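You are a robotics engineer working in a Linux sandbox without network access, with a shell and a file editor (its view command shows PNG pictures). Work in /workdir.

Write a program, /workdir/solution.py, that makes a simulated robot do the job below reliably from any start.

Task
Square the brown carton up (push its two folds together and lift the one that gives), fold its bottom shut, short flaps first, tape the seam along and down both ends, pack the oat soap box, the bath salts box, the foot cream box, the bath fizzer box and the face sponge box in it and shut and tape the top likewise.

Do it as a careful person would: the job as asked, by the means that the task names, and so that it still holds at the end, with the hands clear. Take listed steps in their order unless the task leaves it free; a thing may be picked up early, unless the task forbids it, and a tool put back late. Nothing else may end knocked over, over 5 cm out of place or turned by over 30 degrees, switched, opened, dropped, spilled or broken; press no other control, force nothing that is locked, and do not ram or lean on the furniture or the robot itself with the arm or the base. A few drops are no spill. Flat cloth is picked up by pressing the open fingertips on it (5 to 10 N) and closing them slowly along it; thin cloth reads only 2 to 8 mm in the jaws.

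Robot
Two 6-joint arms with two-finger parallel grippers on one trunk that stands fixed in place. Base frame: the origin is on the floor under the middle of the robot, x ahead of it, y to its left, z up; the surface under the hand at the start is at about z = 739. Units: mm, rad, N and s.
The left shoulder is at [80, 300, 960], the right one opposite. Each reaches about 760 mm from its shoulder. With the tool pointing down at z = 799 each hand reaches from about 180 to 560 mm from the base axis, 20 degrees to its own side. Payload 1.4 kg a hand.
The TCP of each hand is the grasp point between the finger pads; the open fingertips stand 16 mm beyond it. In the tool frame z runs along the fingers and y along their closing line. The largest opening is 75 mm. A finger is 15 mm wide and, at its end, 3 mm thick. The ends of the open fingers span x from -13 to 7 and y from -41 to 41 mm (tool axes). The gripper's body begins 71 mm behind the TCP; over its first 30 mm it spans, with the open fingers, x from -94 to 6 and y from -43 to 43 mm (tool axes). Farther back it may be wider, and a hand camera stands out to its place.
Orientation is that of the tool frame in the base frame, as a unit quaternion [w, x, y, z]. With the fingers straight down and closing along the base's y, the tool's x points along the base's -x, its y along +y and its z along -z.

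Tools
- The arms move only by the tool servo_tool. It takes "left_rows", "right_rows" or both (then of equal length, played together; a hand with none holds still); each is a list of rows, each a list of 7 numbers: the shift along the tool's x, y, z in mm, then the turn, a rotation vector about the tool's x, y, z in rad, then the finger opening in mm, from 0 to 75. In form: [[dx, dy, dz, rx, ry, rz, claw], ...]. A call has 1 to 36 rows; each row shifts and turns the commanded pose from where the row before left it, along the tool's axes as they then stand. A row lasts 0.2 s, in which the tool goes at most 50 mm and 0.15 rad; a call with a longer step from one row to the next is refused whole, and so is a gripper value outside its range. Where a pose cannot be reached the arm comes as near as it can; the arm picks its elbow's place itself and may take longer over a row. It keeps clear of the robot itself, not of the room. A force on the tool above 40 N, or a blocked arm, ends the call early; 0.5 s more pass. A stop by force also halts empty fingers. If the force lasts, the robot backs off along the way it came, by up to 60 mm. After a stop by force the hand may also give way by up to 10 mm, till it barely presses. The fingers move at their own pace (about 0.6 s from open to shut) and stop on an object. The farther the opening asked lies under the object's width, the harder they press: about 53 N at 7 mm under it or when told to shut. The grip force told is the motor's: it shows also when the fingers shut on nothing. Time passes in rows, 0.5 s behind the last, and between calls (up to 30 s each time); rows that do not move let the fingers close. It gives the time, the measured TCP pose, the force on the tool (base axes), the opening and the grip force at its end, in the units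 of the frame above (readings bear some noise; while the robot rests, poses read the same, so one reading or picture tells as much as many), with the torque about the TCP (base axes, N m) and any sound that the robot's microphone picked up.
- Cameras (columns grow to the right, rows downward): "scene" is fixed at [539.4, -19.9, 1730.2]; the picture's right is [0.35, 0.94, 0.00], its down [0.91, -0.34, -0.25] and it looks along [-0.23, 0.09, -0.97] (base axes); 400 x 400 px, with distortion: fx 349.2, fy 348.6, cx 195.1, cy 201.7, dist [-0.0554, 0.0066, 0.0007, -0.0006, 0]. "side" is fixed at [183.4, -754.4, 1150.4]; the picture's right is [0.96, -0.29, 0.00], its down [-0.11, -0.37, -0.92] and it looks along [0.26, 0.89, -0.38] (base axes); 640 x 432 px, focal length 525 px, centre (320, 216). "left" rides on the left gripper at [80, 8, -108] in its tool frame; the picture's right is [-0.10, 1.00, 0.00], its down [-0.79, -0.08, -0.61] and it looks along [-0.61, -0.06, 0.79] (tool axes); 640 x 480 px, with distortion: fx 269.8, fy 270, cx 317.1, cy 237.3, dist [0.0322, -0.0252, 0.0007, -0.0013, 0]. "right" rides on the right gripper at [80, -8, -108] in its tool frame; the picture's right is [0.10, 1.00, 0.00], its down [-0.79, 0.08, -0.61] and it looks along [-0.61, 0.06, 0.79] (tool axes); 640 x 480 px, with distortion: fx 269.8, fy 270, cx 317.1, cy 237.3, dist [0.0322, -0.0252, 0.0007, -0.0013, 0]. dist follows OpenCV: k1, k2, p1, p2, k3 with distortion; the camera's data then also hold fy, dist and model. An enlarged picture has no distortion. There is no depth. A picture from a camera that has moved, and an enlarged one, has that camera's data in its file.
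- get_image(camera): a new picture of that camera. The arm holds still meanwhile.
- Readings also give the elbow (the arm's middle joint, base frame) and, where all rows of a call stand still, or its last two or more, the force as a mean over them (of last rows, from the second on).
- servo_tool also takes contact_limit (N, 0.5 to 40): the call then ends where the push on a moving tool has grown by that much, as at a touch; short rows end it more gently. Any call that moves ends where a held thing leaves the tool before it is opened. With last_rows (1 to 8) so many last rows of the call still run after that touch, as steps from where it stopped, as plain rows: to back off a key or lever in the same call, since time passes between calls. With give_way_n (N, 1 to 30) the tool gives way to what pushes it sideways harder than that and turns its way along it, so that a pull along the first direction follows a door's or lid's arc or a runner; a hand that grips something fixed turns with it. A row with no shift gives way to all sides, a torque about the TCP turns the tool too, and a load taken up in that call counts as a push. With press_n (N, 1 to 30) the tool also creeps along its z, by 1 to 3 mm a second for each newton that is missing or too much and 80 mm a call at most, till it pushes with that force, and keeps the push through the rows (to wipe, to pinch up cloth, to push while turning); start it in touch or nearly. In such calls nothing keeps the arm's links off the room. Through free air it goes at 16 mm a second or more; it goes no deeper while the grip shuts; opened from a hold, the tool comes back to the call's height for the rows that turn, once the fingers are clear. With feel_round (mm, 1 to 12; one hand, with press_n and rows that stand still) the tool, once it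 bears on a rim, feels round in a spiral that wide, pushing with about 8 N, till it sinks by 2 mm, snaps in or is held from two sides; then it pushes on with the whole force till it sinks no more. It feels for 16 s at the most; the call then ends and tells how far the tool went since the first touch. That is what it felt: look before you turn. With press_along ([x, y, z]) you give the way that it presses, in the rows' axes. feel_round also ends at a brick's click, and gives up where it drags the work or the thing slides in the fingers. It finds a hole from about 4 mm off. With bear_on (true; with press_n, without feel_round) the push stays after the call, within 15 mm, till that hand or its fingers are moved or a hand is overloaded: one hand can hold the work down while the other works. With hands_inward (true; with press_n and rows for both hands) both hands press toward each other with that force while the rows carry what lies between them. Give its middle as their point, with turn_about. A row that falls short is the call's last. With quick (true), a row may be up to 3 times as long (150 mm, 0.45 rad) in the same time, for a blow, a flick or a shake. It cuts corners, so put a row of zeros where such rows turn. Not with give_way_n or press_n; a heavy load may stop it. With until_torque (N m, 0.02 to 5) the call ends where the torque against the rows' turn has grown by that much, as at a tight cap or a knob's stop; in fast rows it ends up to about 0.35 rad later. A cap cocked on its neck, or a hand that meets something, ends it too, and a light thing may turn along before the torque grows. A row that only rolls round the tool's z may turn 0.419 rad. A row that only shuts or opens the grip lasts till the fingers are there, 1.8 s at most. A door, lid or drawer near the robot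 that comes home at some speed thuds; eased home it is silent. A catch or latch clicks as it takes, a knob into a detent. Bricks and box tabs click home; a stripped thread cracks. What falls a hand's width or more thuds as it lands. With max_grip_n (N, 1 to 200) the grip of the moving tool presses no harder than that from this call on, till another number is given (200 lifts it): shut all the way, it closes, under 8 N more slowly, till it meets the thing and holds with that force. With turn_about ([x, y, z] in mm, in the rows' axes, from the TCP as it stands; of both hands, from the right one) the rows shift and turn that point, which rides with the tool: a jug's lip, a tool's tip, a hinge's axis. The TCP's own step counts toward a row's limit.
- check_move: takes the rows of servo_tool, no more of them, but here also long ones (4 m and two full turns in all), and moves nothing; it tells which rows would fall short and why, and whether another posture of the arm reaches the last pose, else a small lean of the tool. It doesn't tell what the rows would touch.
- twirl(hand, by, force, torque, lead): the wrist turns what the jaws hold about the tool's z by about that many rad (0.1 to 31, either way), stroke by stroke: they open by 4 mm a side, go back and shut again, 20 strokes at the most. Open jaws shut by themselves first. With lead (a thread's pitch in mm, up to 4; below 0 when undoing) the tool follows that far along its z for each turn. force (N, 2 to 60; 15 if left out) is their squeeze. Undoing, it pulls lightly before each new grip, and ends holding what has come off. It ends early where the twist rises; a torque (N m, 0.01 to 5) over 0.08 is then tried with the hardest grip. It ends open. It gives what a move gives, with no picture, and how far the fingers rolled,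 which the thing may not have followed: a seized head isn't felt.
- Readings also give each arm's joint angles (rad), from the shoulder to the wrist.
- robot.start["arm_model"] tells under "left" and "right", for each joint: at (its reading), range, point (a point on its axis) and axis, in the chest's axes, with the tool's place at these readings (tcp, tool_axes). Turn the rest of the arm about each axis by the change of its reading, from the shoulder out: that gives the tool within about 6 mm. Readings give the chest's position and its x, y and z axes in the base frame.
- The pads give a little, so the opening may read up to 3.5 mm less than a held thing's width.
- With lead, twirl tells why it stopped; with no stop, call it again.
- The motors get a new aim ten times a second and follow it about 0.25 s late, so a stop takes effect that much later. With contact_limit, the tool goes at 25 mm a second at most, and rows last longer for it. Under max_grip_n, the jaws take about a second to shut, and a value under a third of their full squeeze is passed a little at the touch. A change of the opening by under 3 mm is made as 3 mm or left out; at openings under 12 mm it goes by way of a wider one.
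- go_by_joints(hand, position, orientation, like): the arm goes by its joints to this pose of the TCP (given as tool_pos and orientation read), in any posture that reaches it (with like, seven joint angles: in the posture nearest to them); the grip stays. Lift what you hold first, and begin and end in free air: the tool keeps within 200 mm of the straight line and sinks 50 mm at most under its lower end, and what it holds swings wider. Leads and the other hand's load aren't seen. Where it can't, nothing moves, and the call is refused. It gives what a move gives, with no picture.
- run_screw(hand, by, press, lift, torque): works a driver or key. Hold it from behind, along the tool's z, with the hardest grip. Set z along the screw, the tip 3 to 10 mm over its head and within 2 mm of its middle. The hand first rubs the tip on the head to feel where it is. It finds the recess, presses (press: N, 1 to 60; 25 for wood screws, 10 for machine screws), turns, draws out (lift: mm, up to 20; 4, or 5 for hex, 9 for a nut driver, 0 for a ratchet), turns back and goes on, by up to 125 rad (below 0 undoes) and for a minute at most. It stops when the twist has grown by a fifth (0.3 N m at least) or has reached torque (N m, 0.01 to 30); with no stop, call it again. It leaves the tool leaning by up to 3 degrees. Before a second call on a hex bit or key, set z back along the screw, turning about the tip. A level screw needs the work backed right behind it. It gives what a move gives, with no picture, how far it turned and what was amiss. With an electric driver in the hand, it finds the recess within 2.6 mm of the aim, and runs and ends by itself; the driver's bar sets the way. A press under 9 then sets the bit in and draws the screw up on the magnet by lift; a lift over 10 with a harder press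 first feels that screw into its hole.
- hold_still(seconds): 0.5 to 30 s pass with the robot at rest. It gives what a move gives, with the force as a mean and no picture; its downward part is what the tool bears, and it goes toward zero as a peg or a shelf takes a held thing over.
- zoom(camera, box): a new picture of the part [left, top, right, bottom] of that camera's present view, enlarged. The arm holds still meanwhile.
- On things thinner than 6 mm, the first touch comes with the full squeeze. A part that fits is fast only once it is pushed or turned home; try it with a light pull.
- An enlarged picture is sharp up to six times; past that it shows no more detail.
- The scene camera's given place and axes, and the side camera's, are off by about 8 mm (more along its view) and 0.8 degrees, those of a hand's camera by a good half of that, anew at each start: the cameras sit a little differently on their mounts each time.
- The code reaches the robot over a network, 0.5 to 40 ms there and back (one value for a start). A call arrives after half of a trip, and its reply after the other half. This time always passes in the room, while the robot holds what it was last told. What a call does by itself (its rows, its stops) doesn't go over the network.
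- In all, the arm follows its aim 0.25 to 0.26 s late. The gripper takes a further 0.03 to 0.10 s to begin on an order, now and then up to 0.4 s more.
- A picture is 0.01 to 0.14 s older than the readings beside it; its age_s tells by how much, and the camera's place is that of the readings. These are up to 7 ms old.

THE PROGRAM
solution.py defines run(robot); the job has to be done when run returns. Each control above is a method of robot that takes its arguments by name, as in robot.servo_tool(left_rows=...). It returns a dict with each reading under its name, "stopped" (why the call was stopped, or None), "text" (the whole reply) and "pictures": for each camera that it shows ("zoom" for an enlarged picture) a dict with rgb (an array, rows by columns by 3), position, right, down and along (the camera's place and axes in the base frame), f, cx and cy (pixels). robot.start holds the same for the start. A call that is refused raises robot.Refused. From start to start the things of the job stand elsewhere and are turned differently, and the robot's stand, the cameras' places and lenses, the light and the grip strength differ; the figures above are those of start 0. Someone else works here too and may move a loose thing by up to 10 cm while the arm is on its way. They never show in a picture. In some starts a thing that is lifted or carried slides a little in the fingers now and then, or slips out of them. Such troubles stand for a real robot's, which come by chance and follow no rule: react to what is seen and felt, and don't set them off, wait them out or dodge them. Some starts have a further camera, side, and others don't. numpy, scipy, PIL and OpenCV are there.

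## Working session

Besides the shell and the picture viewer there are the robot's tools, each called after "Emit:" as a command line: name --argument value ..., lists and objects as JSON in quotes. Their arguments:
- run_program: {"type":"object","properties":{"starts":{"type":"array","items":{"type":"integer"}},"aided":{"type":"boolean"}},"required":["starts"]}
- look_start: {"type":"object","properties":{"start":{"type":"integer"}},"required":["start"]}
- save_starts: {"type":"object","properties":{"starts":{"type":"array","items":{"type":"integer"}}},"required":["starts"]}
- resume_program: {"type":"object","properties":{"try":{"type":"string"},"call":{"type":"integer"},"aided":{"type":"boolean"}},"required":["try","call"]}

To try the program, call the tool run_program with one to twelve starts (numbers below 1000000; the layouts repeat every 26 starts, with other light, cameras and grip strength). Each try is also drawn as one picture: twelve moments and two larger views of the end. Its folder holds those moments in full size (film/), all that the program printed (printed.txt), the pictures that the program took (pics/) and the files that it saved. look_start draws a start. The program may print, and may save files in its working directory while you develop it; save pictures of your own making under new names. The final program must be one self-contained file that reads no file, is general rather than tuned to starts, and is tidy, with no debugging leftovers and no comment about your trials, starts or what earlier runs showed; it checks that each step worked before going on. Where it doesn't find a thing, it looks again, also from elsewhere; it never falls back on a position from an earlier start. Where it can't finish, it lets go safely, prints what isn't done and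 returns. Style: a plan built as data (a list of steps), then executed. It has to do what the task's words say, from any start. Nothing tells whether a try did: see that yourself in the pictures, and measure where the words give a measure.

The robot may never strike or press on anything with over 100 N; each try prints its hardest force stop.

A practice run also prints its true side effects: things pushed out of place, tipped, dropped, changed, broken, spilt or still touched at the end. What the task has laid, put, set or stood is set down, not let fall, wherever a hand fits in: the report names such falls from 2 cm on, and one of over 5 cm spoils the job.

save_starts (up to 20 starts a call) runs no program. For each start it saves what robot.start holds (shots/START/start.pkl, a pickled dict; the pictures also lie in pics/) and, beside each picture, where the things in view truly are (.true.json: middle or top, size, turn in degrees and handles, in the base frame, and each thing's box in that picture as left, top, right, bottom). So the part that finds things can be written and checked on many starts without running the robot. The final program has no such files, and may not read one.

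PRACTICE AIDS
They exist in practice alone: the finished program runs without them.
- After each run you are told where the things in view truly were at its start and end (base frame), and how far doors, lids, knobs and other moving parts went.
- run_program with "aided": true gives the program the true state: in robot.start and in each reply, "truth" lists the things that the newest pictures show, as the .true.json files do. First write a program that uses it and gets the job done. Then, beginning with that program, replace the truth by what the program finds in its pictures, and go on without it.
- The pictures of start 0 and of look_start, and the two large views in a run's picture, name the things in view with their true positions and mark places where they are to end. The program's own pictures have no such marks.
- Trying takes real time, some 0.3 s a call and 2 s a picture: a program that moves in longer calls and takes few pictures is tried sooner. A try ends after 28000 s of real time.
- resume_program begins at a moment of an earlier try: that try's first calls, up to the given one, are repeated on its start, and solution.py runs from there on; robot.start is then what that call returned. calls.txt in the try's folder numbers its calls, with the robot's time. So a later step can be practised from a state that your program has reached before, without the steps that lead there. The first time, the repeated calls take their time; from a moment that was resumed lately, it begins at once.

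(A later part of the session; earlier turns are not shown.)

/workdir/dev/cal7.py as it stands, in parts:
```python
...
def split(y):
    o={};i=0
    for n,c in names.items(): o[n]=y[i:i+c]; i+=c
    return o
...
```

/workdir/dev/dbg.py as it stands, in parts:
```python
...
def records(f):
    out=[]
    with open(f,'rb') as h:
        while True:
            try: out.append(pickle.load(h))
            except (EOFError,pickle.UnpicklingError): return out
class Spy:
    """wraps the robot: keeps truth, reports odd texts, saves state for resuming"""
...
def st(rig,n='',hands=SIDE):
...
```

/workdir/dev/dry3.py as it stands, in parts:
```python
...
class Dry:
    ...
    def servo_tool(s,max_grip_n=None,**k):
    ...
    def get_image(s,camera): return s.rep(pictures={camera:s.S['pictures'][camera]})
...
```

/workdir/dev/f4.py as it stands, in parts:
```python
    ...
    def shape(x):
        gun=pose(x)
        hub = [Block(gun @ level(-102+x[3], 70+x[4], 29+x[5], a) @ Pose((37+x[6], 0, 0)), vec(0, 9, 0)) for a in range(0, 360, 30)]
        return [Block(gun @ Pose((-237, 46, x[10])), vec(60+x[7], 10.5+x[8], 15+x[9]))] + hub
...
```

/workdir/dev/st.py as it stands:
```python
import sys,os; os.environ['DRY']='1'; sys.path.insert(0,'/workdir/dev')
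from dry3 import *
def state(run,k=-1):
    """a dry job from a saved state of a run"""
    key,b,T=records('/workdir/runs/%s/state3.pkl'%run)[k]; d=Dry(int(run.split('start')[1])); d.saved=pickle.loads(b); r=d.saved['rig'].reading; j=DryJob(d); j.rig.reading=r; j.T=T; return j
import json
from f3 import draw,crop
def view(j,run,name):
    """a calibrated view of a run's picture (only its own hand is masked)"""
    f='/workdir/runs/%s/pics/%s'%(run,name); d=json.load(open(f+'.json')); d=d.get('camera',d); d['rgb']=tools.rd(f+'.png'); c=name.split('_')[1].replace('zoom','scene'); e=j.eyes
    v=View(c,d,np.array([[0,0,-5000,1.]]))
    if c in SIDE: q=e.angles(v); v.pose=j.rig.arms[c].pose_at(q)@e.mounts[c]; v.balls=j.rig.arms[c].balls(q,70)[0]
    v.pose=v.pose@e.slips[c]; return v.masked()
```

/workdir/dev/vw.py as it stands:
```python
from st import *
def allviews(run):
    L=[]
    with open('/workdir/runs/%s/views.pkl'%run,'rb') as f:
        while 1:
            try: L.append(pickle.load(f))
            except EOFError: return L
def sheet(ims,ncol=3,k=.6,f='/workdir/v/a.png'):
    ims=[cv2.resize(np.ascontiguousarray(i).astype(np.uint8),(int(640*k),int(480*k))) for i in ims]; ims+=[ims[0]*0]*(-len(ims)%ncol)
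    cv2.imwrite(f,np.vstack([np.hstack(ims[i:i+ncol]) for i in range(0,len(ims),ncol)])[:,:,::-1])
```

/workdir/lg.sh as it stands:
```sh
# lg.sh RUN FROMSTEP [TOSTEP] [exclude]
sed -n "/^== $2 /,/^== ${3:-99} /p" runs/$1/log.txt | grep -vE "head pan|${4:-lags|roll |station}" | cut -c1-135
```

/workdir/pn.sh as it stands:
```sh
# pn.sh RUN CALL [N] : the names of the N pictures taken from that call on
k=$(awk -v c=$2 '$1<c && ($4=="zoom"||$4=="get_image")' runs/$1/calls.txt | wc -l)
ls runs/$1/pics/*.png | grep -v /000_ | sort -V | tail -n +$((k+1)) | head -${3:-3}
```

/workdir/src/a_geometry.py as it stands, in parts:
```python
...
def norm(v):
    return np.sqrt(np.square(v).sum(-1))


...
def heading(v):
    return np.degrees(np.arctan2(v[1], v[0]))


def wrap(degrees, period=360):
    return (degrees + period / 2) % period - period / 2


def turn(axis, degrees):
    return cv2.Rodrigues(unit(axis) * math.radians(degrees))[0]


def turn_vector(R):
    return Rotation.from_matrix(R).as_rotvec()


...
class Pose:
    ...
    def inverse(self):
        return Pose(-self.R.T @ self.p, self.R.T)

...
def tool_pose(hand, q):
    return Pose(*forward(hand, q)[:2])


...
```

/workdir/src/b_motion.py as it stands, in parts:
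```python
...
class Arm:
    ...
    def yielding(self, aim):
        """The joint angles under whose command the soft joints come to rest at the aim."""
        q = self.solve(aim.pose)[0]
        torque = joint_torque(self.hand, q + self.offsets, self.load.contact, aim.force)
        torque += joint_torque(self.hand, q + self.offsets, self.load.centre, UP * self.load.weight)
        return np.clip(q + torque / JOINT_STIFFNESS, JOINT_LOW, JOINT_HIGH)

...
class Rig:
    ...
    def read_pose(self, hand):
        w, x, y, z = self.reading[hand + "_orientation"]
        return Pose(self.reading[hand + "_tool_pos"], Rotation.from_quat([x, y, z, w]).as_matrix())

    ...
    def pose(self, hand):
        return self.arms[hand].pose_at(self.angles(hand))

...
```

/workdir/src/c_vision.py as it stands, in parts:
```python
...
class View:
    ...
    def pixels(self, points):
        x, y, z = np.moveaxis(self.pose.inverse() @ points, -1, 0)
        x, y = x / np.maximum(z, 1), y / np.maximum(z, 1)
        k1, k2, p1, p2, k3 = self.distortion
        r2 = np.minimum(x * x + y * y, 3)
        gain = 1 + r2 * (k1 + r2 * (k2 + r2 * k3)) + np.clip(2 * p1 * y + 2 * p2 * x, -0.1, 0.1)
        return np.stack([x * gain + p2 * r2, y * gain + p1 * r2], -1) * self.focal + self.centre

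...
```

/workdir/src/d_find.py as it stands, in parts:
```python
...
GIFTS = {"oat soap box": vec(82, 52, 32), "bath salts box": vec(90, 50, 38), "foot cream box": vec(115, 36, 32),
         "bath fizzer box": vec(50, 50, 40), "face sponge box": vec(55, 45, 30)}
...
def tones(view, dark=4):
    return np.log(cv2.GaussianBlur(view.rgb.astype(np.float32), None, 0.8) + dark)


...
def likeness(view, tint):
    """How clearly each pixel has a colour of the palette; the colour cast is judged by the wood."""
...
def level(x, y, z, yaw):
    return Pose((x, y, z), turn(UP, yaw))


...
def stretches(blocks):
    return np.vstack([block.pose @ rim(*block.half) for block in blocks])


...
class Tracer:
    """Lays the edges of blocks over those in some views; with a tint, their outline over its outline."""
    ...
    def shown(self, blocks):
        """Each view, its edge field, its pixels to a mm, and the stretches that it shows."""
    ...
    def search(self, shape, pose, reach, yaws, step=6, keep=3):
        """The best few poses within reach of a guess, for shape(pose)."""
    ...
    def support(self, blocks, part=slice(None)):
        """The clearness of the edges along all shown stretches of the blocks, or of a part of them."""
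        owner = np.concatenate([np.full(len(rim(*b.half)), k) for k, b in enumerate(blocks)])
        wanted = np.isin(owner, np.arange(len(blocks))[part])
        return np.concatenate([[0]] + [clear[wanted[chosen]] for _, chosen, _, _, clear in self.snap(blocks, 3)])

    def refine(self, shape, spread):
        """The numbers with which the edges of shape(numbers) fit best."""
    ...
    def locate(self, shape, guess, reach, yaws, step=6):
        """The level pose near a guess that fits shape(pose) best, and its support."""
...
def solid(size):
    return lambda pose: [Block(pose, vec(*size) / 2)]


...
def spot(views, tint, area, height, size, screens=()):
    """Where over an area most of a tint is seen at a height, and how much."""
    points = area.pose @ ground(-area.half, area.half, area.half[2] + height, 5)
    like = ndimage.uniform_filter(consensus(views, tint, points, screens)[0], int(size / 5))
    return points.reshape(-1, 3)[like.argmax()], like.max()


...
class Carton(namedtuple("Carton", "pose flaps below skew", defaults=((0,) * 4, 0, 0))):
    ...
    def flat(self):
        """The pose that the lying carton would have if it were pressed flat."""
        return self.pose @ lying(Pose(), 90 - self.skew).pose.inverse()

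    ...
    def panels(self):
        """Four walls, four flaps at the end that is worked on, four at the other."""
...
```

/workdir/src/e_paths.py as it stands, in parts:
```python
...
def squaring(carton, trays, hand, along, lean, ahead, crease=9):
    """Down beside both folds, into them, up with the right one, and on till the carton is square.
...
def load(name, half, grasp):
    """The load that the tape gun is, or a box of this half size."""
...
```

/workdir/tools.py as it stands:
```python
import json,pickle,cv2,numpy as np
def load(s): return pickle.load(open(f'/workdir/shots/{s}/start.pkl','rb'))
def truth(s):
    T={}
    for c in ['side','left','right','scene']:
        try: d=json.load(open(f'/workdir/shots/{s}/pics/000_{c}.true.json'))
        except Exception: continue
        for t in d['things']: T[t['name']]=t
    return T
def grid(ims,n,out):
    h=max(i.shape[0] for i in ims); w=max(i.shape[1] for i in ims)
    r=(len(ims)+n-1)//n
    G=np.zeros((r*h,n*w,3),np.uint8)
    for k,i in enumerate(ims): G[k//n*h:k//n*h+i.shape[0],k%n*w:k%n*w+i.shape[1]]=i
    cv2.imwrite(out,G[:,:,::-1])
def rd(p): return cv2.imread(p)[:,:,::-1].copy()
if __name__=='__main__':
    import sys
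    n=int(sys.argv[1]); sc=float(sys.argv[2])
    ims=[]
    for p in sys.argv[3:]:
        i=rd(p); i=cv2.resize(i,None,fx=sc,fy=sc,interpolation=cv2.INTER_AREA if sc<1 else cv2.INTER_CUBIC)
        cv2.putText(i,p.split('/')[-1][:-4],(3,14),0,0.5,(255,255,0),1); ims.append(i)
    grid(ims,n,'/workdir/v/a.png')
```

View /workdir/v/a.png

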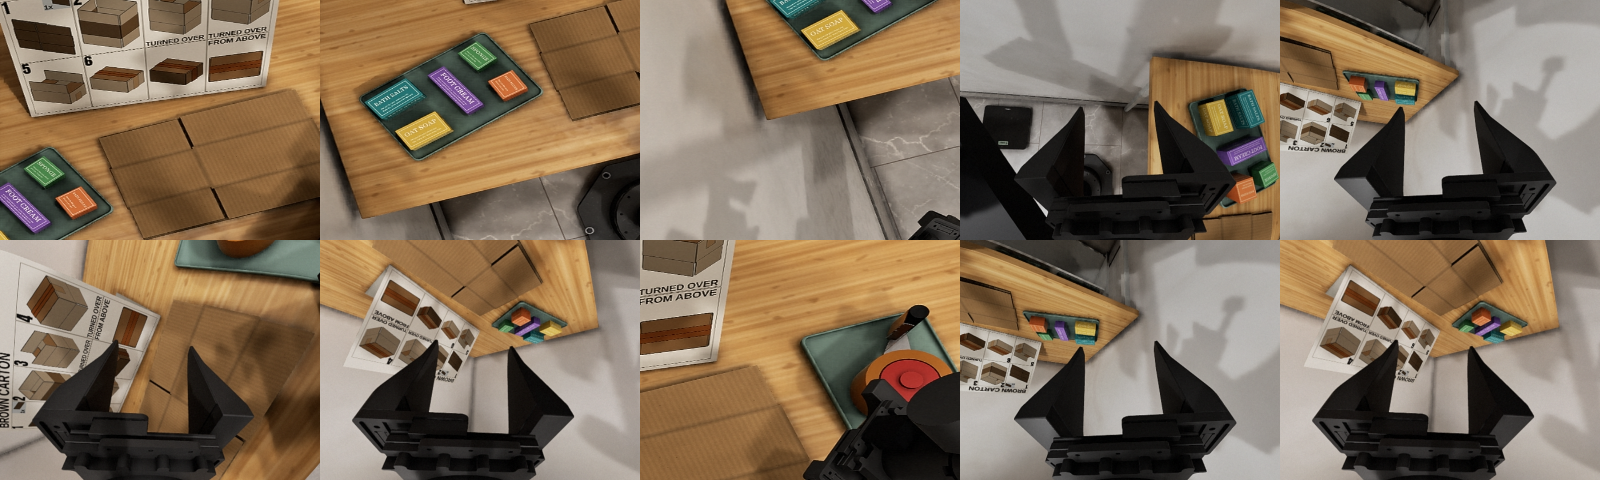

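```bash
cd /workdir && python3 - <<'E'
import subprocess,cv2,numpy as np
F=subprocess.getoutput('sh pn.sh 119_start123 109 4').split(); print(F)
I=[cv2.imread(f) for f in F]
cv2.imwrite('v/a.png',np.hstack([cv2.resize(i,(500,int(500*i.shape[0]/i.shape[1])))[:375] if i.shape[0]*500//i.shape[1]>=375 else cv2.resize(i,(500,375)) for i in I[1:]]))
E
```

```text
['runs/119_start123/pics/131_scene.png', 'runs/119_start123/pics/133_scene.png', 'runs/119_start123/pics/140_scene.png', 'runs/119_start123/pics/149_zoom.png']
```

View /workdir/v/a.png

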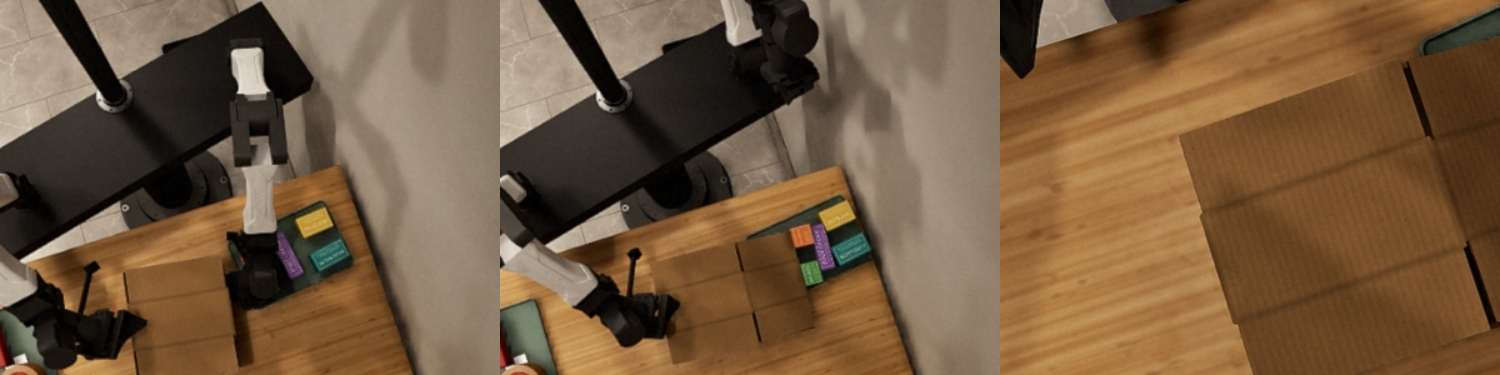

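```bash
cd /workdir && cat dev/dbg.py | cut -c1-260; cat dev/xhold.py
```

```text
import sys,os,glob,pickle,time,copy; sys.path[:0]=['/workdir/src','/workdir/dev','/workdir']
from c_vision import *
from lib import carton as _carton
np.set_printoptions(precision=1,suppress=True,linewidth=170)
DRY=bool(os.environ.get('DRY'))
import b_motion as _b
_new=_b.Load.__new__
_b.Load.__new__=lambda c,*a,**k:_new(c,*(a if len(a)!=4 else (('tape gun','handle')*(a[1]>3),Pose(),*a)),**k)
_b.Arm.push,_b.Arm.astray=ZERO,False
def records(f):
    out=[]
    with open(f,'rb') as h:
        while True:
            try: out.append(pickle.load(h))
            except (EOFError,pickle.UnpicklingError): return out
class Spy:
    """wraps the robot: keeps truth, reports odd texts, saves state for resuming"""
    def __init__(s,robot):
        s._r=robot; s.Refused=robot.Refused; s.T={}; s.keep=None; s.step=0; s.start=robot.start; s.n=0
        if 'left_tool_pos' not in s.start: s.start=robot.hold_still(seconds=.5)
        s._note(s.start); s.last=s.start
    def __reduce__(s): return (int,())
    def _note(s,r):
        if r.get('truth'): s.T={**s.T,**{t['name'].replace('brown carton ',''):t for t in r['truth']}}
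    @staticmethod
    def key(r): return (r['clock'],*r['left_tool_pos'],*r['right_tool_pos'])
    def saved(s):
        if DRY: return s._r.saved
        key=s.key(s.start)
        if key[0]<1: return None
        for f in ['/workdir/runs/%s/state3.pkl'%r for r in open('/workdir/resumes.txt').read().split()[::-1][:4]]:
            K=[(k,b) for k,b,T in records(f) if -.45<=key[0]-k[0]<35 and np.abs(np.array(k[1:])-key[1:]).max()<2.0]
            if K:
                s.step=min((abs(int(t)-key[0]),int(k)) for k,t in re.findall(r'== (\d+) .*\((\d+) s',open(f.replace('state3.pkl','log.txt')).read()))[1]
                return pickle.loads(K[-1][1])
        print('no saved state')
    def save(s,now=False):
        if now and s.keep and not DRY:
            with open('state3.pkl','ab') as f: pickle.dump((s.key(s.last),pickle.dumps(s.keep()),s.T),f)
    def __getattr__(s,n):
        f=getattr(s._r,n)
        def g(**k):
            s.n+=1
            r=f(**k)
            if 'left_tool_pos' in r: s.last=r
            if n=='servo_tool':
                s.T={}
                for l in r['text'].split('\n'):
                    if l and not l.startswith(('left_','right_','clock','chest','heard: rip','head pan')) and 'joints allow' not in l and 'stops so far' not in l: print('  >>',l[:250])
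            s._note(r); return r
        return g
def true_carton(T,end):
    """Carton from truth; end=-1: z toward the bottom end, +1: toward the top end"""
    from d_find import Carton
    c,R,th,o=_carton(T); z=R[:,1]*end; x=-R[:,0]; e='bottom' if end<0 else 'top'
    names=['left','front','right','back'] if end<0 else ['left','back','right','front']
    return Carton(Pose(c,axes(z,x)),tuple(T.get('%s %s flap'%(n,e),{}).get('now',np.nan) for n in names),90*(end>0),(th-90)*end)
def st(rig,n='',hands=SIDE):
    if DRY: return
    T=rig.robot.T; o=[n]
    for h in hands: o.append('%s e%s F%s w%.0f'%(h[0].upper(),np.round(rig.pose(h)@rig.arms[h].load.contact-rig.arms[h].aim.pose@rig.arms[h].load.contact).astype(int),np.round(rig.force(h)).astype(int),rig.width(h)))
    try:
        c,R,th,_=_carton(T); o.append('c%s az%d w%d th%.1f'%(np.round(c).astype(int),heading(-R[:,0]),np.degrees(np.arcsin(np.clip(R[2,1],-1,1))),th))
    except Exception: pass
    o.append(' '.join('%s%d'%(''.join(x[0] for x in k.replace('back','kack').split()[:2]),round(T[k]['now'])) for k in sorted(T,key=lambda k:k.split()[::-1]) if 'flap' in k and abs(T[k]['now'])>1))
    print(*o,flush=True)
def snap(rig,n,hands=SIDE,at=None,span=450):
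    T={}
    if at is not None and 'side' in rig.cams:
        v=View('side',rig.cams['side'],None); h=min(215,span/2*v.focal[0]/norm(at-v.pose.p)); u,w=np.clip(v.pixels(at),h,v.size-h)
        rig.robot.zoom(camera='side',box=[int(u-h),int(w-h),int(u+h),int(w+h)]); T=rig.robot.T
    rig.robot.get_image(camera='scene'); st(rig,n,hands)
from devjob import *
import g_job, dbg
def go(robot,tries=1):
    O=[]
    with open('log.txt','w') as f, contextlib.redirect_stdout(f):
        j=Dev(robot); rig=j.rig; old=Rig.move; last=[np.zeros(3)]
        def m(self,p,*a,**k):
            old(self,p,*a,**k)
            S=[f.name for f in traceback.extract_stack() if 'g_job' in f.filename]
            if 'tape' not in S or {'take','bring','set_down','relay'}&set(S) or 'c_vision' in str(traceback.extract_stack()): return
            rig.robot.get_image(camera='scene'); P0=j.carton.pose
            try: c=true_carton(rig.robot.T,1 if j.carton.below else -1); d=P0.inverse()@c.pose; x=vec(*d.p[:2],wrap(heading(d.R[:,0]),180))
            except Exception as e: return
            h=list(p)[0]
            if np.abs(x-last[0]).max()>1.9 or h=='left':
                last[0]=x; t=j.carton.top.inverse()@(rig.pose(h)@rig.arms[h].load.contact); F=rig.force(h)@P0.R
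                O.append('%s %d,%d/%d %s%d,%d,%d F%d,%d,%d;'%(S[-1][:2],*x.round(),h[0].upper(),*t.round(),*F.round()))
        Rig.move=m
        try: j.do(0,-1,tries)
        except Stop: print('STOPPED')
    print(*O); print(*[l[:100] for l in open('log.txt').read().splitlines() if l[0] not in ' #=' or l.startswith('  tape')])
```

```bash
cd /workdir && cat > solution.py <<'E'
import sys; sys.path.insert(0,'/workdir/dev')
from devjob import *
def run(robot):
    spy=Spy(robot); d=pickle.loads(records('/workdir/runs/119_start123/state3.pkl')[2][1]); rig=d['rig']; rig.robot=spy; rig.reading=spy.start
    c=d['carton']; a=rig.arms['left']; A=a.aim=squaring(c,[],'left',-16,30,.6)[-1]; a.command=tool_pose('left',a.yielding(a.aim))
    rig.arms['right'].aim=Aim(rig.pose('right'),56)
    for cam in ('left','right','scene'): spy.get_image(camera=cam)
    st(rig,'0')
    for t in (.15,.3,.45,.6,.8,1):
        aim=Aim(A.pose+c.flat.R@(-20*t,0,20*t),0,A.force*(1-t)); cmd=tool_pose('left',a.yielding(aim)); row=a.command.inverse()@cmd; a.command=cmd; a.aim=aim
        rig.reading=spy.servo_tool(left_rows=[[*map(float,row.p),*map(float,turn_vector(row.R)),0]])
        spy.get_image(camera='scene'); st(rig,str(t))
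E
```

```text
(no output)
```

Emit:
resume_program --try "119_start123" --call 111 --aided true

```text
start 123: the program ran to its end; ended at 246 s after 15 calls; force stops 0; side effects: parcel right is still touched; parcel back is still touched; picture: runs/120_start123/film.png
truly, at the start (base frame, mm): brown carton middle [413.0, -143.0, 732.0], turned -92.0 degrees; oat soap box middle [457.0, 263.0, 753.0], turned -98.0 degrees; brown carton inside top [369.0, -142.0, 809.0], turned -92.0 degrees; bath salts box middle [546.0, 251.0, 756.0], turned -93.0 degrees; foot cream box middle [491.0, 160.0, 753.0], turned 176.0 degrees; bath fizzer box middle [436.0, 85.0, 757.0], turned 170.0 degrees; face sponge box middle [526.0, 77.0, 752.0], turned 179.0 degrees; brown carton left bottom flap middle [329.0, -105.0, 739.0], turned to 0.0 degrees (shut 90.0, open 0.0); brown carton front bottom flap middle [324.0, -140.0, 732.0], turned to 0.0 degrees (shut 90.0, open 0.0); brown carton left wall middle [414.0, -108.0, 739.0], turned to 2.0 degrees (shut 90.0, open 0.0); gift tray middle [493.0, 173.0, 737.0], turned 174.0 degrees; brown carton back bottom flap middle [319.0, -290.0, 741.0], turned to 0.0 degrees (shut 90.0, open 0.0); brown carton left top flap middle [499.0, -111.0, 739.0], turned to 0.0 degrees (shut 90.0, open 0.0); brown carton front top flap middle [502.0, -146.0, 732.0], turned to 0.0 degrees (shut 90.0, open 0.0); brown carton back wall middle [408.0, -293.0, 741.0], turned to 178.0 degrees (shut 90.0, open 0.0); brown carton right bottom flap middle [322.0, -325.0, 735.0], turned to -0.0 degrees (shut 90.0, open 0.0)
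truly, at the end (base frame, mm): brown carton middle [492.0, -142.0, 732.0], turned -111.0 degrees; oat soap box middle [457.0, 263.0, 753.0], turned -98.0 degrees; brown carton inside top [450.0, -126.0, 809.0], turned -111.0 degrees; bath salts box middle [546.0, 251.0, 756.0], turned -93.0 degrees; foot cream box middle [491.0, 160.0, 753.0], turned 176.0 degrees; bath fizzer box middle [436.0, 85.0, 757.0], turned 170.0 degrees; face sponge box middle [526.0, 77.0, 752.0], turned 179.0 degrees; brown carton left wall middle [533.0, -31.0, 809.0], turned to 94.6 degrees (shut 90.0, open 0.0); brown carton right wall middle [455.0, -241.0, 809.0], turned to 94.6 degrees (shut 90.0, open 0.0); brown carton left bottom flap middle [454.0, -2.0, 809.0], turned to 1.4 degrees (shut 90.0, open 0.0); brown carton right bottom flap middle [375.0, -211.0, 809.0], turned to -0.0 degrees (shut 90.0, open 0.0); brown carton back wall middle [496.0, -130.0, 885.0], turned to 85.4 degrees (shut 90.0, open 0.0); brown carton right top flap middle [534.0, -270.0, 809.0], turned to -0.0 degrees (shut 90.0, open 0.0); brown carton left top flap middle [613.0, -61.0, 809.0], turned to 0.0 degrees (shut 90.0, open 0.0); brown carton back bottom flap middle [413.0, -99.0, 885.0], turned to 0.0 degrees (shut 90.0, open 0.0); brown carton back top flap middle [579.0, -161.0, 885.0], turned to 0.0 degrees (shut 90.0, open 0.0)
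truly, parts that move: brown carton left bottom flap turns from 90 (shut) to 0 (open) degrees: 0 at the start, 0 to 5.4 on the way, 1.4 at the end; brown carton front bottom flap turns from 90 (shut) to 0 (open) degrees: 0 at the start, 0 to 0.1 on the way, 0.1 at the end; brown carton left wall turns from 90 (shut) to 0 (open) degrees: 2 at the start, 2 to 96.1 on the way, 94.6 at the end; brown carton back bottom flap turns from 90 (shut) to 0 (open) degrees: 0 at the start, 0 to 0 on the way, 0 at the end; brown carton left top flap turns from 90 (shut) to 0 (open) degrees: 0 at the start, 0 to 0 on the way, 0 at the end; brown carton front top flap turns from 90 (shut) to 0 (open) degrees: 0 at the start, 0 to 0.1 on the way, 0.1 at the end; brown carton back wall turns from 90 (shut) to 0 (open) degrees: 178 at the start, 83.9 to 178 on the way, 85.4 at the end; brown carton right bottom flap turns from 90 (shut) to 0 (open) degrees: -0 at the start, -0 to -0 on the way, -0 at the end
0 L e[-12  -4   4] F[0 4 2] w0 R e[0 0 0] F[-2 -3 14] w57 c[ 491 -136  810] az67 w0 th96.1 lb5
0.15 L e[-12  -6   1] F[0 2 3] w0 R e[0 0 0] F[-1 -3 14] w57 c[ 491 -136  810] az67 w0 th96.0 lb5
0.3 L e[-13  -9  -2] F[-2  2  1] w0 R e[0 0 0] F[-2 -3 15] w57 c[ 491 -136  810] az67 w0 th96.0 lb5
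  >> stopped in row 1 (right hand): the held thing left the tool; the commanded pose is now the measured one
0.45 L e[-13  -9  -5] F[0 0 0] w0 R e[8 0 7] F[-1 -2  0] w56 c[ 495 -135  810] az69 w0 th95.3 lb2
0.6 L e[-12  -8  -7] F[1 0 0] w0 R e[ 6 -1  5] F[-1 -2  1] w56 c[ 494 -136  809] az69 w0 th94.7 lb1
0.8 L e[-7 -4 -5] F[1 0 0] w0 R e[ 6 -1  5] F[ 1 -1  2] w56 c[ 494 -136  809] az69 w0 th94.7 lb1
1 L e[-3 -2 -3] F[ 3  0 -2] w0 R e[ 6 -1  5] F[ 0 -1  2] w56 c[ 494 -136  809] az69 w0 th94.6 lb1
```

```bash
cd /workdir && cat > solution.py <<'E'
import sys; sys.path.insert(0,'/workdir/dev')
from devjob import *
def run(robot):
    spy=Spy(robot); d=pickle.loads(records('/workdir/runs/119_start123/state3.pkl')[2][1]); rig=d['rig']; rig.robot=spy; rig.reading=spy.start
    c=d['carton']; a=rig.arms['left']; A=a.aim=squaring(c,[],'left',-16,30,.6)[-1]; a.command=tool_pose('left',a.yielding(a.aim))
    rig.arms['right'].aim=Aim(rig.pose('right'),56)
    spy.get_image(camera='scene')
    st(rig,'0'); print(rig.reading['right_grasp_force'])
    for t in (.15,.3,.45,.6,1):
        aim=Aim(A.pose+c.flat.R@(-20*t,0,20*t),0,A.force*(1-t)); cmd=tool_pose('left',a.yielding(aim)); row=a.command.inverse()@cmd; a.command=cmd; a.aim=aim
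        rig.reading=spy.servo_tool(left_rows=[[*map(float,row.p),*map(float,turn_vector(row.R)),0]],right_rows=[[0]*6+[62]])
        spy.get_image(camera='scene'); st(rig,str(t));  print(rig.reading['right_grasp_force'])
    R=rig.read_pose('right').R
    rig.reading=spy.servo_tool(right_rows=[[*map(float,R.T@(0,0,8)),0,0,0,62]]*12); spy.get_image(camera='scene'); st(rig,'up')
E
```

```text
(no output)
```

Emit:
resume_program --try "119_start123" --call 111 --aided true

```text
start 123: the program ran to its end; ended at 247 s after 13 calls; force stops 0; side effects: parcel right is still touched; picture: runs/121_start123/film.png
truly, at the start (base frame, mm): brown carton middle [413.0, -143.0, 732.0], turned -92.0 degrees; oat soap box middle [457.0, 263.0, 753.0], turned -98.0 degrees; brown carton inside top [369.0, -142.0, 809.0], turned -92.0 degrees; bath salts box middle [546.0, 251.0, 756.0], turned -93.0 degrees; foot cream box middle [491.0, 160.0, 753.0], turned 176.0 degrees; bath fizzer box middle [436.0, 85.0, 757.0], turned 170.0 degrees; face sponge box middle [526.0, 77.0, 752.0], turned 179.0 degrees; brown carton left bottom flap middle [329.0, -105.0, 739.0], turned to 0.0 degrees (shut 90.0, open 0.0); brown carton front bottom flap middle [324.0, -140.0, 732.0], turned to 0.0 degrees (shut 90.0, open 0.0); brown carton left wall middle [414.0, -108.0, 739.0], turned to 2.0 degrees (shut 90.0, open 0.0); gift tray middle [493.0, 173.0, 737.0], turned 174.0 degrees; brown carton back bottom flap middle [319.0, -290.0, 741.0], turned to 0.0 degrees (shut 90.0, open 0.0); brown carton left top flap middle [499.0, -111.0, 739.0], turned to 0.0 degrees (shut 90.0, open 0.0); brown carton front top flap middle [502.0, -146.0, 732.0],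 turned to 0.0 degrees (shut 90.0, open 0.0); brown carton back wall middle [408.0, -293.0, 741.0], turned to 178.0 degrees (shut 90.0, open 0.0); brown carton right bottom flap middle [322.0, -325.0, 735.0], turned to -0.0 degrees (shut 90.0, open 0.0)
truly, at the end (base frame, mm): brown carton middle [480.0, -113.0, 747.0], turned -117.0 degrees; oat soap box middle [457.0, 263.0, 753.0], turned -98.0 degrees; brown carton inside top [445.0, -83.0, 823.0], turned -117.0 degrees; bath salts box middle [546.0, 251.0, 756.0], turned -93.0 degrees; foot cream box middle [491.0, 160.0, 753.0], turned 176.0 degrees; bath fizzer box middle [436.0, 85.0, 757.0], turned 170.0 degrees; brown carton left wall middle [520.0, -33.0, 806.0], turned to 65.6 degrees (shut 90.0, open 0.0); brown carton right wall middle [420.0, -230.0, 835.0], turned to 65.6 degrees (shut 90.0, open 0.0); brown carton left bottom flap middle [444.0, 5.0, 806.0], turned to 1.5 degrees (shut 90.0, open 0.0); brown carton back wall middle [461.0, -150.0, 895.0], turned to 114.4 degrees (shut 90.0, open 0.0); brown carton right bottom flap middle [345.0, -192.0, 835.0], turned to -0.0 degrees (shut 90.0, open 0.0); brown carton back bottom flap middle [382.0, -110.0, 895.0], turned to 0.0 degrees (shut 90.0, open 0.0); brown carton left top flap middle [596.0, -71.0, 806.0], turned to 0.0 degrees (shut 90.0, open 0.0); brown carton right top flap middle [496.0, -269.0, 835.0], turned to -0.0 degrees (shut 90.0, open 0.0); brown carton back top flap middle [540.0, -190.0, 895.0], turned to 0.0 degrees (shut 90.0, open 0.0); brown carton front bottom flap middle [401.0, -73.0, 748.0], turned to 1.0 degrees (shut 90.0, open 0.0)
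truly, parts that move: brown carton left bottom flap turns from 90 (shut) to 0 (open) degrees: 0 at the start, 0 to 6.6 on the way, 1.5 at the end; brown carton front bottom flap turns from 90 (shut) to 0 (open) degrees: 0 at the start, 0 to 1 on the way, 1 at the end; brown carton left wall turns from 90 (shut) to 0 (open) degrees: 2 at the start, 2 to 96.7 on the way, 65.6 at the end; brown carton back bottom flap turns from 90 (shut) to 0 (open) degrees: 0 at the start, 0 to 0 on the way, 0 at the end; brown carton left top flap turns from 90 (shut) to 0 (open) degrees: 0 at the start, 0 to 0 on the way, 0 at the end; brown carton front top flap turns from 90 (shut) to 0 (open) degrees: 0 at the start, 0 to 0 on the way, 0 at the end; brown carton back wall turns from 90 (shut) to 0 (open) degrees: 178 at the start, 83.3 to 178 on the way, 114.4 at the end; brown carton right bottom flap turns from 90 (shut) to 0 (open) degrees: -0 at the start, -0 to -0 on the way, -0 at the end
0 L e[-12  -4   4] F[0 4 2] w0 R e[0 0 0] F[-2 -3 14] w57 c[ 491 -136  810] az67 w0 th96.1 lb5
9.3
0.15 L e[-12  -6   1] F[0 3 2] w0 R e[-1  1 -2] F[ 0 -2 12] w62 c[ 491 -135  810] az67 w0 th96.7 lb7
3.2
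0.3 L e[-13  -9  -1] F[2 1 0] w0 R e[-1  1 -2] F[ 0 -2 11] w62 c[ 491 -135  810] az67 w0 th96.6 lb6
3.1
0.45 L e[-12  -9  -4] F[ 1 -1 -1] w0 R e[-1  1 -2] F[ 0 -3 11] w62 c[ 491 -135  809] az68 w0 th96.4 lb6
2.9
0.6 L e[-12  -5  -7] F[ 0  0 -1] w0 R e[-1  1 -2] F[ 1 -2 11] w62 c[ 491 -135  808] az68 w0 th96.3 lb1
3.1
1 L e[-1  1 -2] F[0 1 0] w0 R e[-1  1 -2] F[ 1 -2 10] w62 c[ 491 -135  808] az68 w0 th96.3 lb1
3.6
up L e[-1  1 -3] F[-1  1  0] w0 R e[-34   0  37] F[-2  0 -2] w62 c[ 470 -131  821] az63 w0 th65.6 lb2
```

```bash
cd /workdir && sh lg.sh 119_start126 13 99 "xxx" | head -56 | cut -c1-110; cat > dev/t126.py <<'E'
from vw import *
L=[r for r in allviews('119_start126') if r[0]=='bath fizzer box']; ims=[]
print([len(r[1]) for r in L])
k=[i for i,r in enumerate(L) if len(r[1])==4][0]
sheet([L[k-1][1][0].rgb,*[v.rgb for v in L[k][1][:2]]],3,.8)
E
cd dev; python3 t126.py
```

```text
== 13 pack the foot cream (1113 s, #544)
  packing the foot cream box 0.06 (12 0 180 180 20) 
   saw foot cream box 509,208 az22 | err 0,2,1 a0.2
   saw foot cream box 510,208 az22 | err 1,2,1 a0.4
  grip  ([-1.  0. -0.] 35 13.4) 
  load  (-0.2 -0 -1.1 -0.3) 
  load  (-0.2 0.4 0 -0.2) 
  low  [ 0.  0. -3.] 
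  foot cream box  0.764 
   saw foot cream box 420,-61 az69 | err 1,0,2 a0.6
   in: soap [ -5  49 -29] 0 salts [ -4 -50 -26] 0 cream [ -3   1 -29] 0
== 14 pack the face sponge (1148 s, #571)
  relay 0.25 (0.1 455,272/20 [ 0.5 -0.  -0.9]) 
   saw face sponge box 582,150 az23 | err 4,2,1 a-1.7
   saw face sponge box 578,148 az23 | err 0,0,1 a-1.2
   saw face sponge box 546,191 az28 | err 2,4,1 a1.5
   saw face sponge box 545,191 az28 | err 1,4,1 a1.3
   saw face sponge box 545,190 az27 | err 1,3,1 a0.8
  grip  ([-0. -1. -2.] 43.9 13.6) 
  load  (0.2 0.3 0.4 0.2) 
  load  (-0.1 0.3 0.4 -0.6) 
   saw face sponge box 453,271 az19 | err 0,1,1 a-0.7
  packing the face sponge box 0.15 (12 0 180 180 20) 
   saw face sponge box 453,272 az19 | err 0,2,1 a-0.2
   saw face sponge box 453,273 az23 | err 0,3,1 a3.5
  grip  ([-1.  1. -2.] 44.3 13.6) 
  load  (0.1 0.6 0.3 0.1) 
  load  (-0.3 0.7 0.2 0.1) 
  low  [-1.  0. -0.] 
  face sponge box  0.583 
   saw face sponge box 455,-75 az65 | err 0,1,2 a-3.7
   in: soap [ -5  49 -29] 0 salts [ -4 -50 -26] 0 cream [ -3   1 -29] 0 sponge [ -5 -38   8] 0
== 15 pack the bath fizzer (1213 s, #628)
  relay 0.25 (0.1 455,272/20 [-0.2  0.  -1. ]) 
   saw bath fizzer box 495,125 az12 | err 1,1,1 a0.5
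   saw bath fizzer box 495,125 az12 | err 1,1,1 a0.6
   saw bath fizzer box 495,125 az11 | err 1,1,1 a-0.9
  grip  ([-0. -0. -3.] 52.4 17.6) 
  load  (-1.6 -0.2 -0.1 -0.1) 
  load  (-0.3 -0.1 0.5 0.2) 
   saw bath fizzer box 457,274 az20 | err 0,0,1 a0.5
  packing the bath fizzer box 0.13 (0 0 180 180 20) 
   saw bath fizzer box 466,279 az109 | err 9,5,1 a-0.6
   saw bath fizzer box 466,279 az19 | err 9,5,1 a-0.7
   saw bath fizzer box 457,276 az20 | err 0,2,1 a0.2
   saw bath fizzer box 456,275 az19 | err -1,1,1 a-0.4
   saw bath fizzer box 461,277 az114 | err 4,3,1 a4.4
  grip  ([-2.  1. -3.] 50.3 17.2) 
  load  (-1.8 0.5 -0 -0.1) 
  load  (3.5 0.5 0.4 0.9) 
  low  [-0.  1. -3.] 
  bath fizzer box  0.431 
   saw bath fizzer box 372,-67 az67 | err -24,-11,2 a2.8
pack the bath fizzer box: the bath fizzer box does not show in the carton
  tips [ -4.  -21.3 125.9] [-264.    86.9  180.5] [675, 622]
#686 L e[ 1 -2 -5] F[-1  1 -1] w57 R e[0 1 1] F[0 0 0] w75 c[420 -58 794] az69 w90 th89.2 kb90 fb90 kt-2
[9, 1, 1, 1, 2, 1, 1, 1, 1, 1, 1, 4, 3, 3, 4, 3, 3, 3, 3, 3, 3, 4, 3, 3, 3, 3, 4, 3, 3, 3, 3, 3, 3, 4, 3, 3, 3, 3, 3, 3]
```

View /workdir/v/a.png

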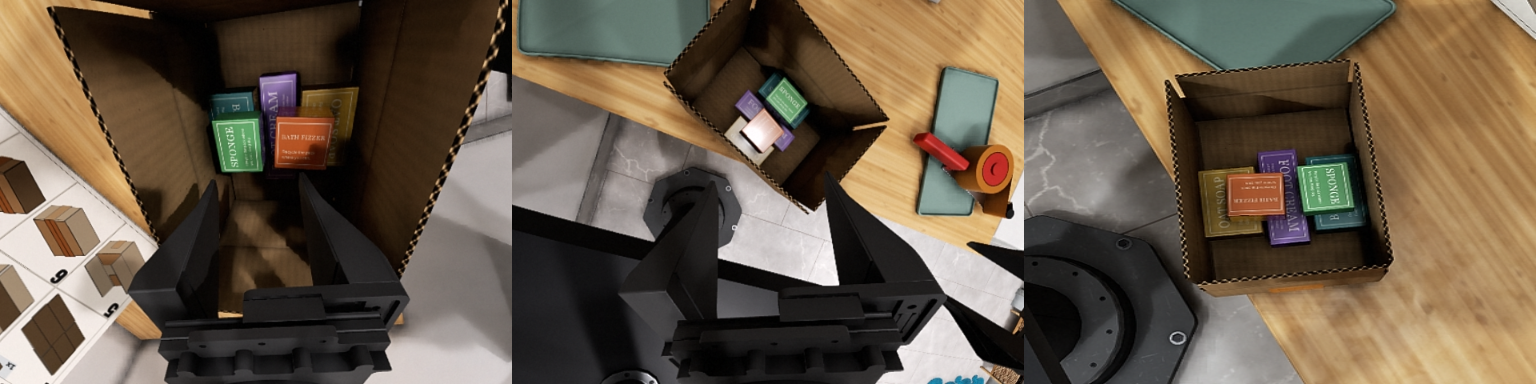

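```bash
cd /workdir && grep -n "def draw" -A8 dev/f3.py | cut -c1-220; cat > dev/t126.py <<'E'
from vw import *
L=[r for r in allviews('119_start126') if r[0]=='bath fizzer box']; ims=[]
k=[i for i,r in enumerate(L) if len(r[1])==4][0]
name,V,T,c,h,B,_=L[k-1]; half=GIFTS[name]/2; tr=Tracer(V,None,c.panels()[:8]); t=level(*T[name]['centre'],T[name]['yaw'])
print(c.pose.inverse()@t.p)
due=c.pose@Pose((0,36,FLOOR+32+20)); print(due.p,t.p)
for p in tr.search(solid(2*half),due,20,range(-12,13,4),4,6):
    def placed(x): return Pose(p.p+(x[0],x[1],0),turn(UP,x[2])@p.R)
    q=placed(tr.refine(lambda x:solid(2*half)(placed(x)),(8,8,6))); s=tr.support(solid(2*half)(q)); print(p.p-t.p,q.p-t.p,s.mean().round(2),len(s))
print(tr.support(solid(2*half)(t+2*UP)))
im=V[0].rgb.copy()
for v,f,sc,ch in tr.shown([Block(t+2*UP,half)]):
    for a,b in v.pixels(stretches([Block(t+2*UP,half)])[ch]).round().astype(int): cv2.line(im,tuple(a),tuple(b),(0,255,255))
lk=lambda v:np.dstack([likeness(v,name)*255]*3)
sheet([im[60:270,230:510],lk(V[0])[60:270,230:510],lk(L[k][1][1])],3,.7)
E
cd dev; python3 t126.py
```

```text
5:def draw(v,blocks,im=None,k=1,col=(0,255,255)):
6-    im=cv2.resize(v.rgb,None,fx=k,fy=k,interpolation=cv2.INTER_CUBIC) if im is None else im; E=stretches(blocks)
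7-    for a,b in (v.pixels(E[in_sight(v,E.mean(1),blocks)])+.5)*k-.5: cv2.line(im,tuple(np.int32((a*.8+b*.2)*16)),tuple(np.int32((b*.8+a*.2)*16)),col,1,cv2.LINE_AA,4)
8-    return im
9-def crop(v,blocks,size=320,pad=12):
10-    P=v.pixels(stretches(blocks)).reshape(-1,2); c=(P.min(0)+P.max(0))/2; h=np.ptp(P,axis=0).max()/2+pad; k=min(5,size/2/h)
11-    return cv2.getRectSubPix(draw(v,blocks,k=k),(size,size),tuple(map(float,c*k)))
12-if __name__=='__main__':
13-  ims=[]
[-3.8 24.   4.9]
[386.1 -48.2 803.1] [396. -56. 801.]
[2.1 3.8 2.1] [2.7 3.7 2.1] 0.43 14
[10.1 15.8  2.1] [11.2 16.4  2.1] 0.45 16
[-25.9 -12.2   2.1] [-23.7 -10.8   2.1] 0.43 19
[-1.9 11.8  2.1] [-3.  10.5  2.1] 0.35 14
[ 6.1 27.8  2.1] [ 7.2 27.3  2.1] 0.26 14
[ 10.1 -12.2   2.1] [ 11.8 -10.8   2.1] 0.23 16
[0.  0.4 0.9 0.2 0.8 0.8 0.8 0.6 0.6 0.8 0.6 0.5 0.5 0.5]
```

View /workdir/v/a.png

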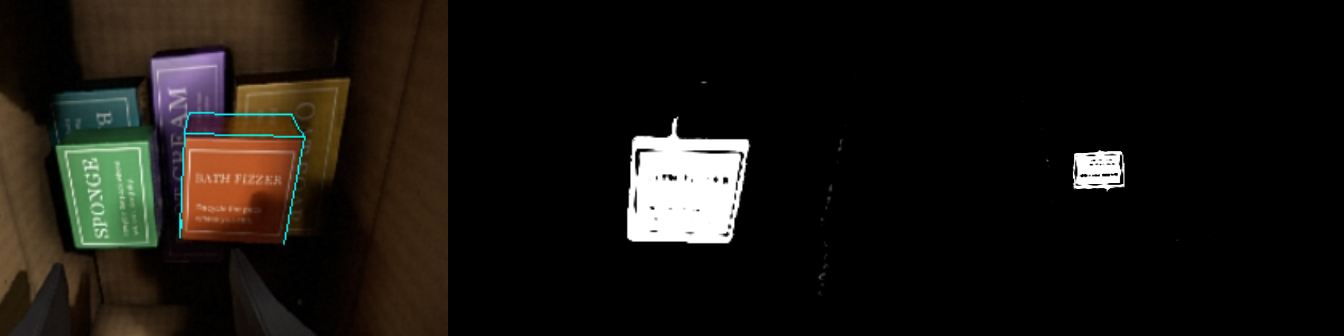

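```bash
cd /workdir && ls -la runs/1[01][0-9]_*/views.pkl | awk '{s+=$5} END {print NR, s/1e6}'; cat > dev/mkpk.py <<'E'
from vw import *
D=[]
for f in sorted(glob.glob('/workdir/runs/1[01][0-9]_*/views.pkl')):
    run=f.split('/')[-2]
    try: L=allviews(run)
    except Exception as e: continue
    for name,V,T,c,h,B,P in L:
        if name in GIFTS and c and c.below and c.is_upright and (len(V)==4 or len(V)==1 and norm((P['left'].p-c.pose.p)[:2])<70):
            D.append((run,name,V,{k:T[k] for k in GIFTS if k in T},c))
pickle.dump(D,open('/workdir/cal/packed.pkl','wb')); print(len(D),sum(len(d[2])==4 for d in D))
E
cd dev; time python3 mkpk.py; ls -la ../cal/packed.pkl; df -h /workdir | tail -1
```

```text
42 7410.56
284 36
-rw-r--r-- 1 agent agent 362104742 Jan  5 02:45 ../cal/packed.pkl
/dev/vda        252G   16G   66G  19% /
real	0m8.015s
user	0m2.418s
sys	0m3.719s
```

```bash
cd /workdir && cat > dev/tpk.py <<'E'
from vw import *
D=pickle.load(open('/workdir/cal/packed.pkl','rb')); R={}
for run,name,V,T,c in D:
    if len(V)!=1 or name not in T: continue
    half=GIFTS[name]/2; t=c.pose.inverse()@T[name]['centre']; base=GIFTS[SLOTS[name].under][2] if SLOTS[name].under else 0
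    if abs(t[2]-(FLOOR+base+half[2]))>7 or norm(t[:2])>80: print('odd',run,name,t); continue
    if abs(wrap(T[name]['yaw']-heading(c.pose.R[:,0]),180))>45: half=half[[1,0,2]]
    S=c.panels()[:8]; due=c.pose@Pose((0,36*SLOTS[name].side,FLOOR+base+half[2])); lid=lambda p:[Block(p+half*UP,half*(1,1,0))]
    floor=Block(c.pose@Pose((FLOOR+base)*UP),vec(100,65,0))
    pl,am=spot(V,name,floor,2*half[2],30,S)
    o=[am]
    for tr,sh in ((Tracer(V,None,S),solid(2*half)),(Tracer(V,None,S),lid),(Tracer(V,name,S),solid(2*half)),(Tracer(V,name,S),lid)):
        p,s=tr.locate(sh,due,20,range(-12,13,4),4); e=c.pose.inverse()@p.p-t; o+=[e[1],s]
    R.setdefault(name,[]).append(o)
for n,r in R.items():
    r=np.array(r); print(n,len(r),'amount',np.sort(100*r[:,0])[:5].round())
    for k in range(4): print('   ',k,'bias %.1f'%np.median(r[:,1+2*k]),'worst',np.sort(np.abs(r[:,1+2*k]))[-5:].round(),'sup',np.sort(100*r[:,2+2*k])[:5].round())
E
cd dev; time python3 tpk.py
```

```text
bath salts box 111 amount [ 5.  8. 18. 25. 56.]
    0 bias -0.8 worst [ 3.  4.  4. 47. 47.] sup [52. 53. 55. 59. 60.]
    1 bias -0.7 worst [25. 46. 46. 47. 48.] sup [35. 56. 57. 61. 62.]
    2 bias -2.8 worst [12. 14. 18. 25. 27.] sup [ 3.  6. 12. 14. 15.]
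    3 bias -1.3 worst [ 7.  8.  8. 23. 24.] sup [ 4. 14. 20. 22. 23.]
oat soap box 70 amount [0. 0. 0. 0. 1.]
    0 bias -1.5 worst [ 4.  4.  4.  5. 12.] sup [55. 56. 57. 58. 60.]
    1 bias -1.5 worst [5. 5. 5. 5. 5.] sup [50. 54. 60. 61. 61.]
    2 bias -1.5 worst [24. 24. 25. 29. 33.] sup [0. 0. 1. 2. 3.]
    3 bias -1.5 worst [15. 15. 21. 25. 27.] sup [0. 0. 1. 1. 2.]
foot cream box 23 amount [29. 50. 66. 75. 80.]
    0 bias -1.1 worst [2. 2. 3. 3. 6.] sup [44. 52. 53. 53. 54.]
    1 bias -0.9 worst [2. 2. 2. 3. 3.] sup [53. 59. 62. 62. 62.]
    2 bias -1.5 worst [3. 3. 3. 3. 4.] sup [24. 27. 39. 42. 42.]
    3 bias -1.3 worst [3. 3. 3. 3. 3.] sup [23. 38. 40. 41. 48.]
face sponge box 22 amount [ 95.  98.  99. 100. 100.]
    0 bias -0.5 worst [3. 3. 3. 4. 8.] sup [56. 58. 59. 60. 60.]
    1 bias -0.8 worst [2. 2. 3. 6. 8.] sup [59. 60. 63. 64. 66.]
    2 bias -2.8 worst [4. 5. 5. 6. 6.] sup [34. 46. 47. 48. 52.]
    3 bias -1.4 worst [2. 2. 3. 3. 4.] sup [58. 60. 60. 63. 65.]
bath fizzer box 22 amount [88. 94. 94. 95. 95.]
    0 bias -0.8 worst [ 2.  3.  3. 12. 18.] sup [43. 54. 54. 55. 56.]
    1 bias -0.8 worst [2. 2. 2. 3. 3.] sup [57. 60. 60. 61. 62.]
    2 bias -0.7 worst [2. 2. 3. 3. 5.] sup [29. 31. 38. 39. 40.]
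    3 bias -0.8 worst [2. 2. 3. 3. 3.] sup [47. 53. 53. 55. 55.]
real	1m18.068s
user	1m14.791s
sys	0m1.337s
```

```bash
cd /workdir && cat > dev/tpk2.py <<'E'
from vw import *
D=pickle.load(open('/workdir/cal/packed.pkl','rb')); R={}; seen=set(); ims=[]
for run,nm,V,T,c in D:
    S=c.panels()[:8]
    if len(V)==1 and nm=='bath salts box' and nm in T and (c.pose.inverse()@T[nm]['centre'])[1]>-15: print(run,c.pose.inverse()@T[nm]['centre'])
    if len(V)==4:
        if (run,nm) in seen: continue
        seen.add((run,nm))
    for name in GIFTS:
        if name not in T: continue
        half=GIFTS[name]/2; t=c.pose.inverse()@T[name]['centre']; base=GIFTS[SLOTS[name].under][2] if SLOTS[name].under else 0
        floor=Block(c.pose@Pose((FLOOR+base)*UP),vec(100,65,0)); inn=bool((np.abs(t[:2])<(110,75)).all())
        am=[int(100*spot([v],name,floor,2*half[2],30,S)[1]) for v in V]
        R.setdefault((name,inn,len(V)),[]).append(max(am))
        if name=='oat soap box' and inn and nm==name and max(am)<5 and run not in seen: seen.add(run); ims.append(V[0].rgb[0:300,150:550]); px=V[0].pixels(vec(*T[name]['centre'])+16*UP).astype(int); r,g,b=np.median(tones(V[0],25)[px[1]-12:px[1]+12,px[0]-12:px[0]+12].reshape(-1,3),0); print(run,'%.2f %.2f'%(r-g,b-g),np.exp([r,g,b])-25)
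for k in sorted(R): print(k,len(R[k]),sorted(R[k])[:14] if k[1] else sorted(R[k])[-6:])
sheet(ims[:8],4,.5)
E
cd dev; time python3 tpk2.py
```

```text
108_start79 0.23 -0.44 [36.  23.4  6.2]
116_start105 0.34 -0.23 [24.3 10.   2.8]
116_start108 0.28 -0.45 [35.4 20.8  4.3]
116_start109 0.36 -0.42 [38.  18.9  3.9]
116_start112 0.31 -0.35 [29.1 14.5  2.8]
119_start116 0.30 -0.33 [30.1 15.9  4.3]
('bath fizzer box', False, 1) 226 [16, 16, 16, 19, 21, 46]
('bath fizzer box', False, 4) 9 [0, 0, 3, 4, 6, 18]
('bath fizzer box', True, 1) 22 [87, 94, 94, 94, 94, 95, 97, 97, 97, 98, 98, 98, 98, 99]
('bath fizzer box', True, 4) 2 [95, 100]
('bath salts box', False, 4) 3 [0, 0, 0]
('bath salts box', True, 1) 248 [0, 0, 0, 0, 5, 6, 8, 13, 14, 18, 24, 29, 30, 32]
('bath salts box', True, 4) 8 [66, 77, 100, 100, 100, 100, 100, 100]
('face sponge box', False, 1) 204 [75, 78, 78, 78, 78, 81]
('face sponge box', False, 4) 9 [0, 0, 0, 1, 4, 5]
('face sponge box', True, 1) 44 [94, 94, 95, 97, 97, 97, 98, 98, 98, 98, 98, 99, 99, 99]
('face sponge box', True, 4) 2 [99, 100]
('foot cream box', False, 1) 181 [0, 0, 0, 1, 2, 2]
('foot cream box', False, 4) 7 [0, 0, 0, 0, 0, 0]
('foot cream box', True, 1) 67 [15, 26, 29, 35, 35, 47, 49, 54, 55, 55, 56, 56, 61, 61]
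('foot cream box', True, 4) 4 [100, 100, 100, 100]
('oat soap box', False, 1) 67 [0, 0, 0, 0, 0, 0]
('oat soap box', False, 4) 4 [0, 0, 0, 0]
('oat soap box', True, 1) 181 [0, 0, 0, 0, 0, 0, 0, 0, 0, 0, 0, 0, 0, 0]
('oat soap box', True, 4) 7 [36, 46, 57, 89, 94, 94, 97]
real	0m29.968s
user	0m28.337s
sys	0m0.985s
```

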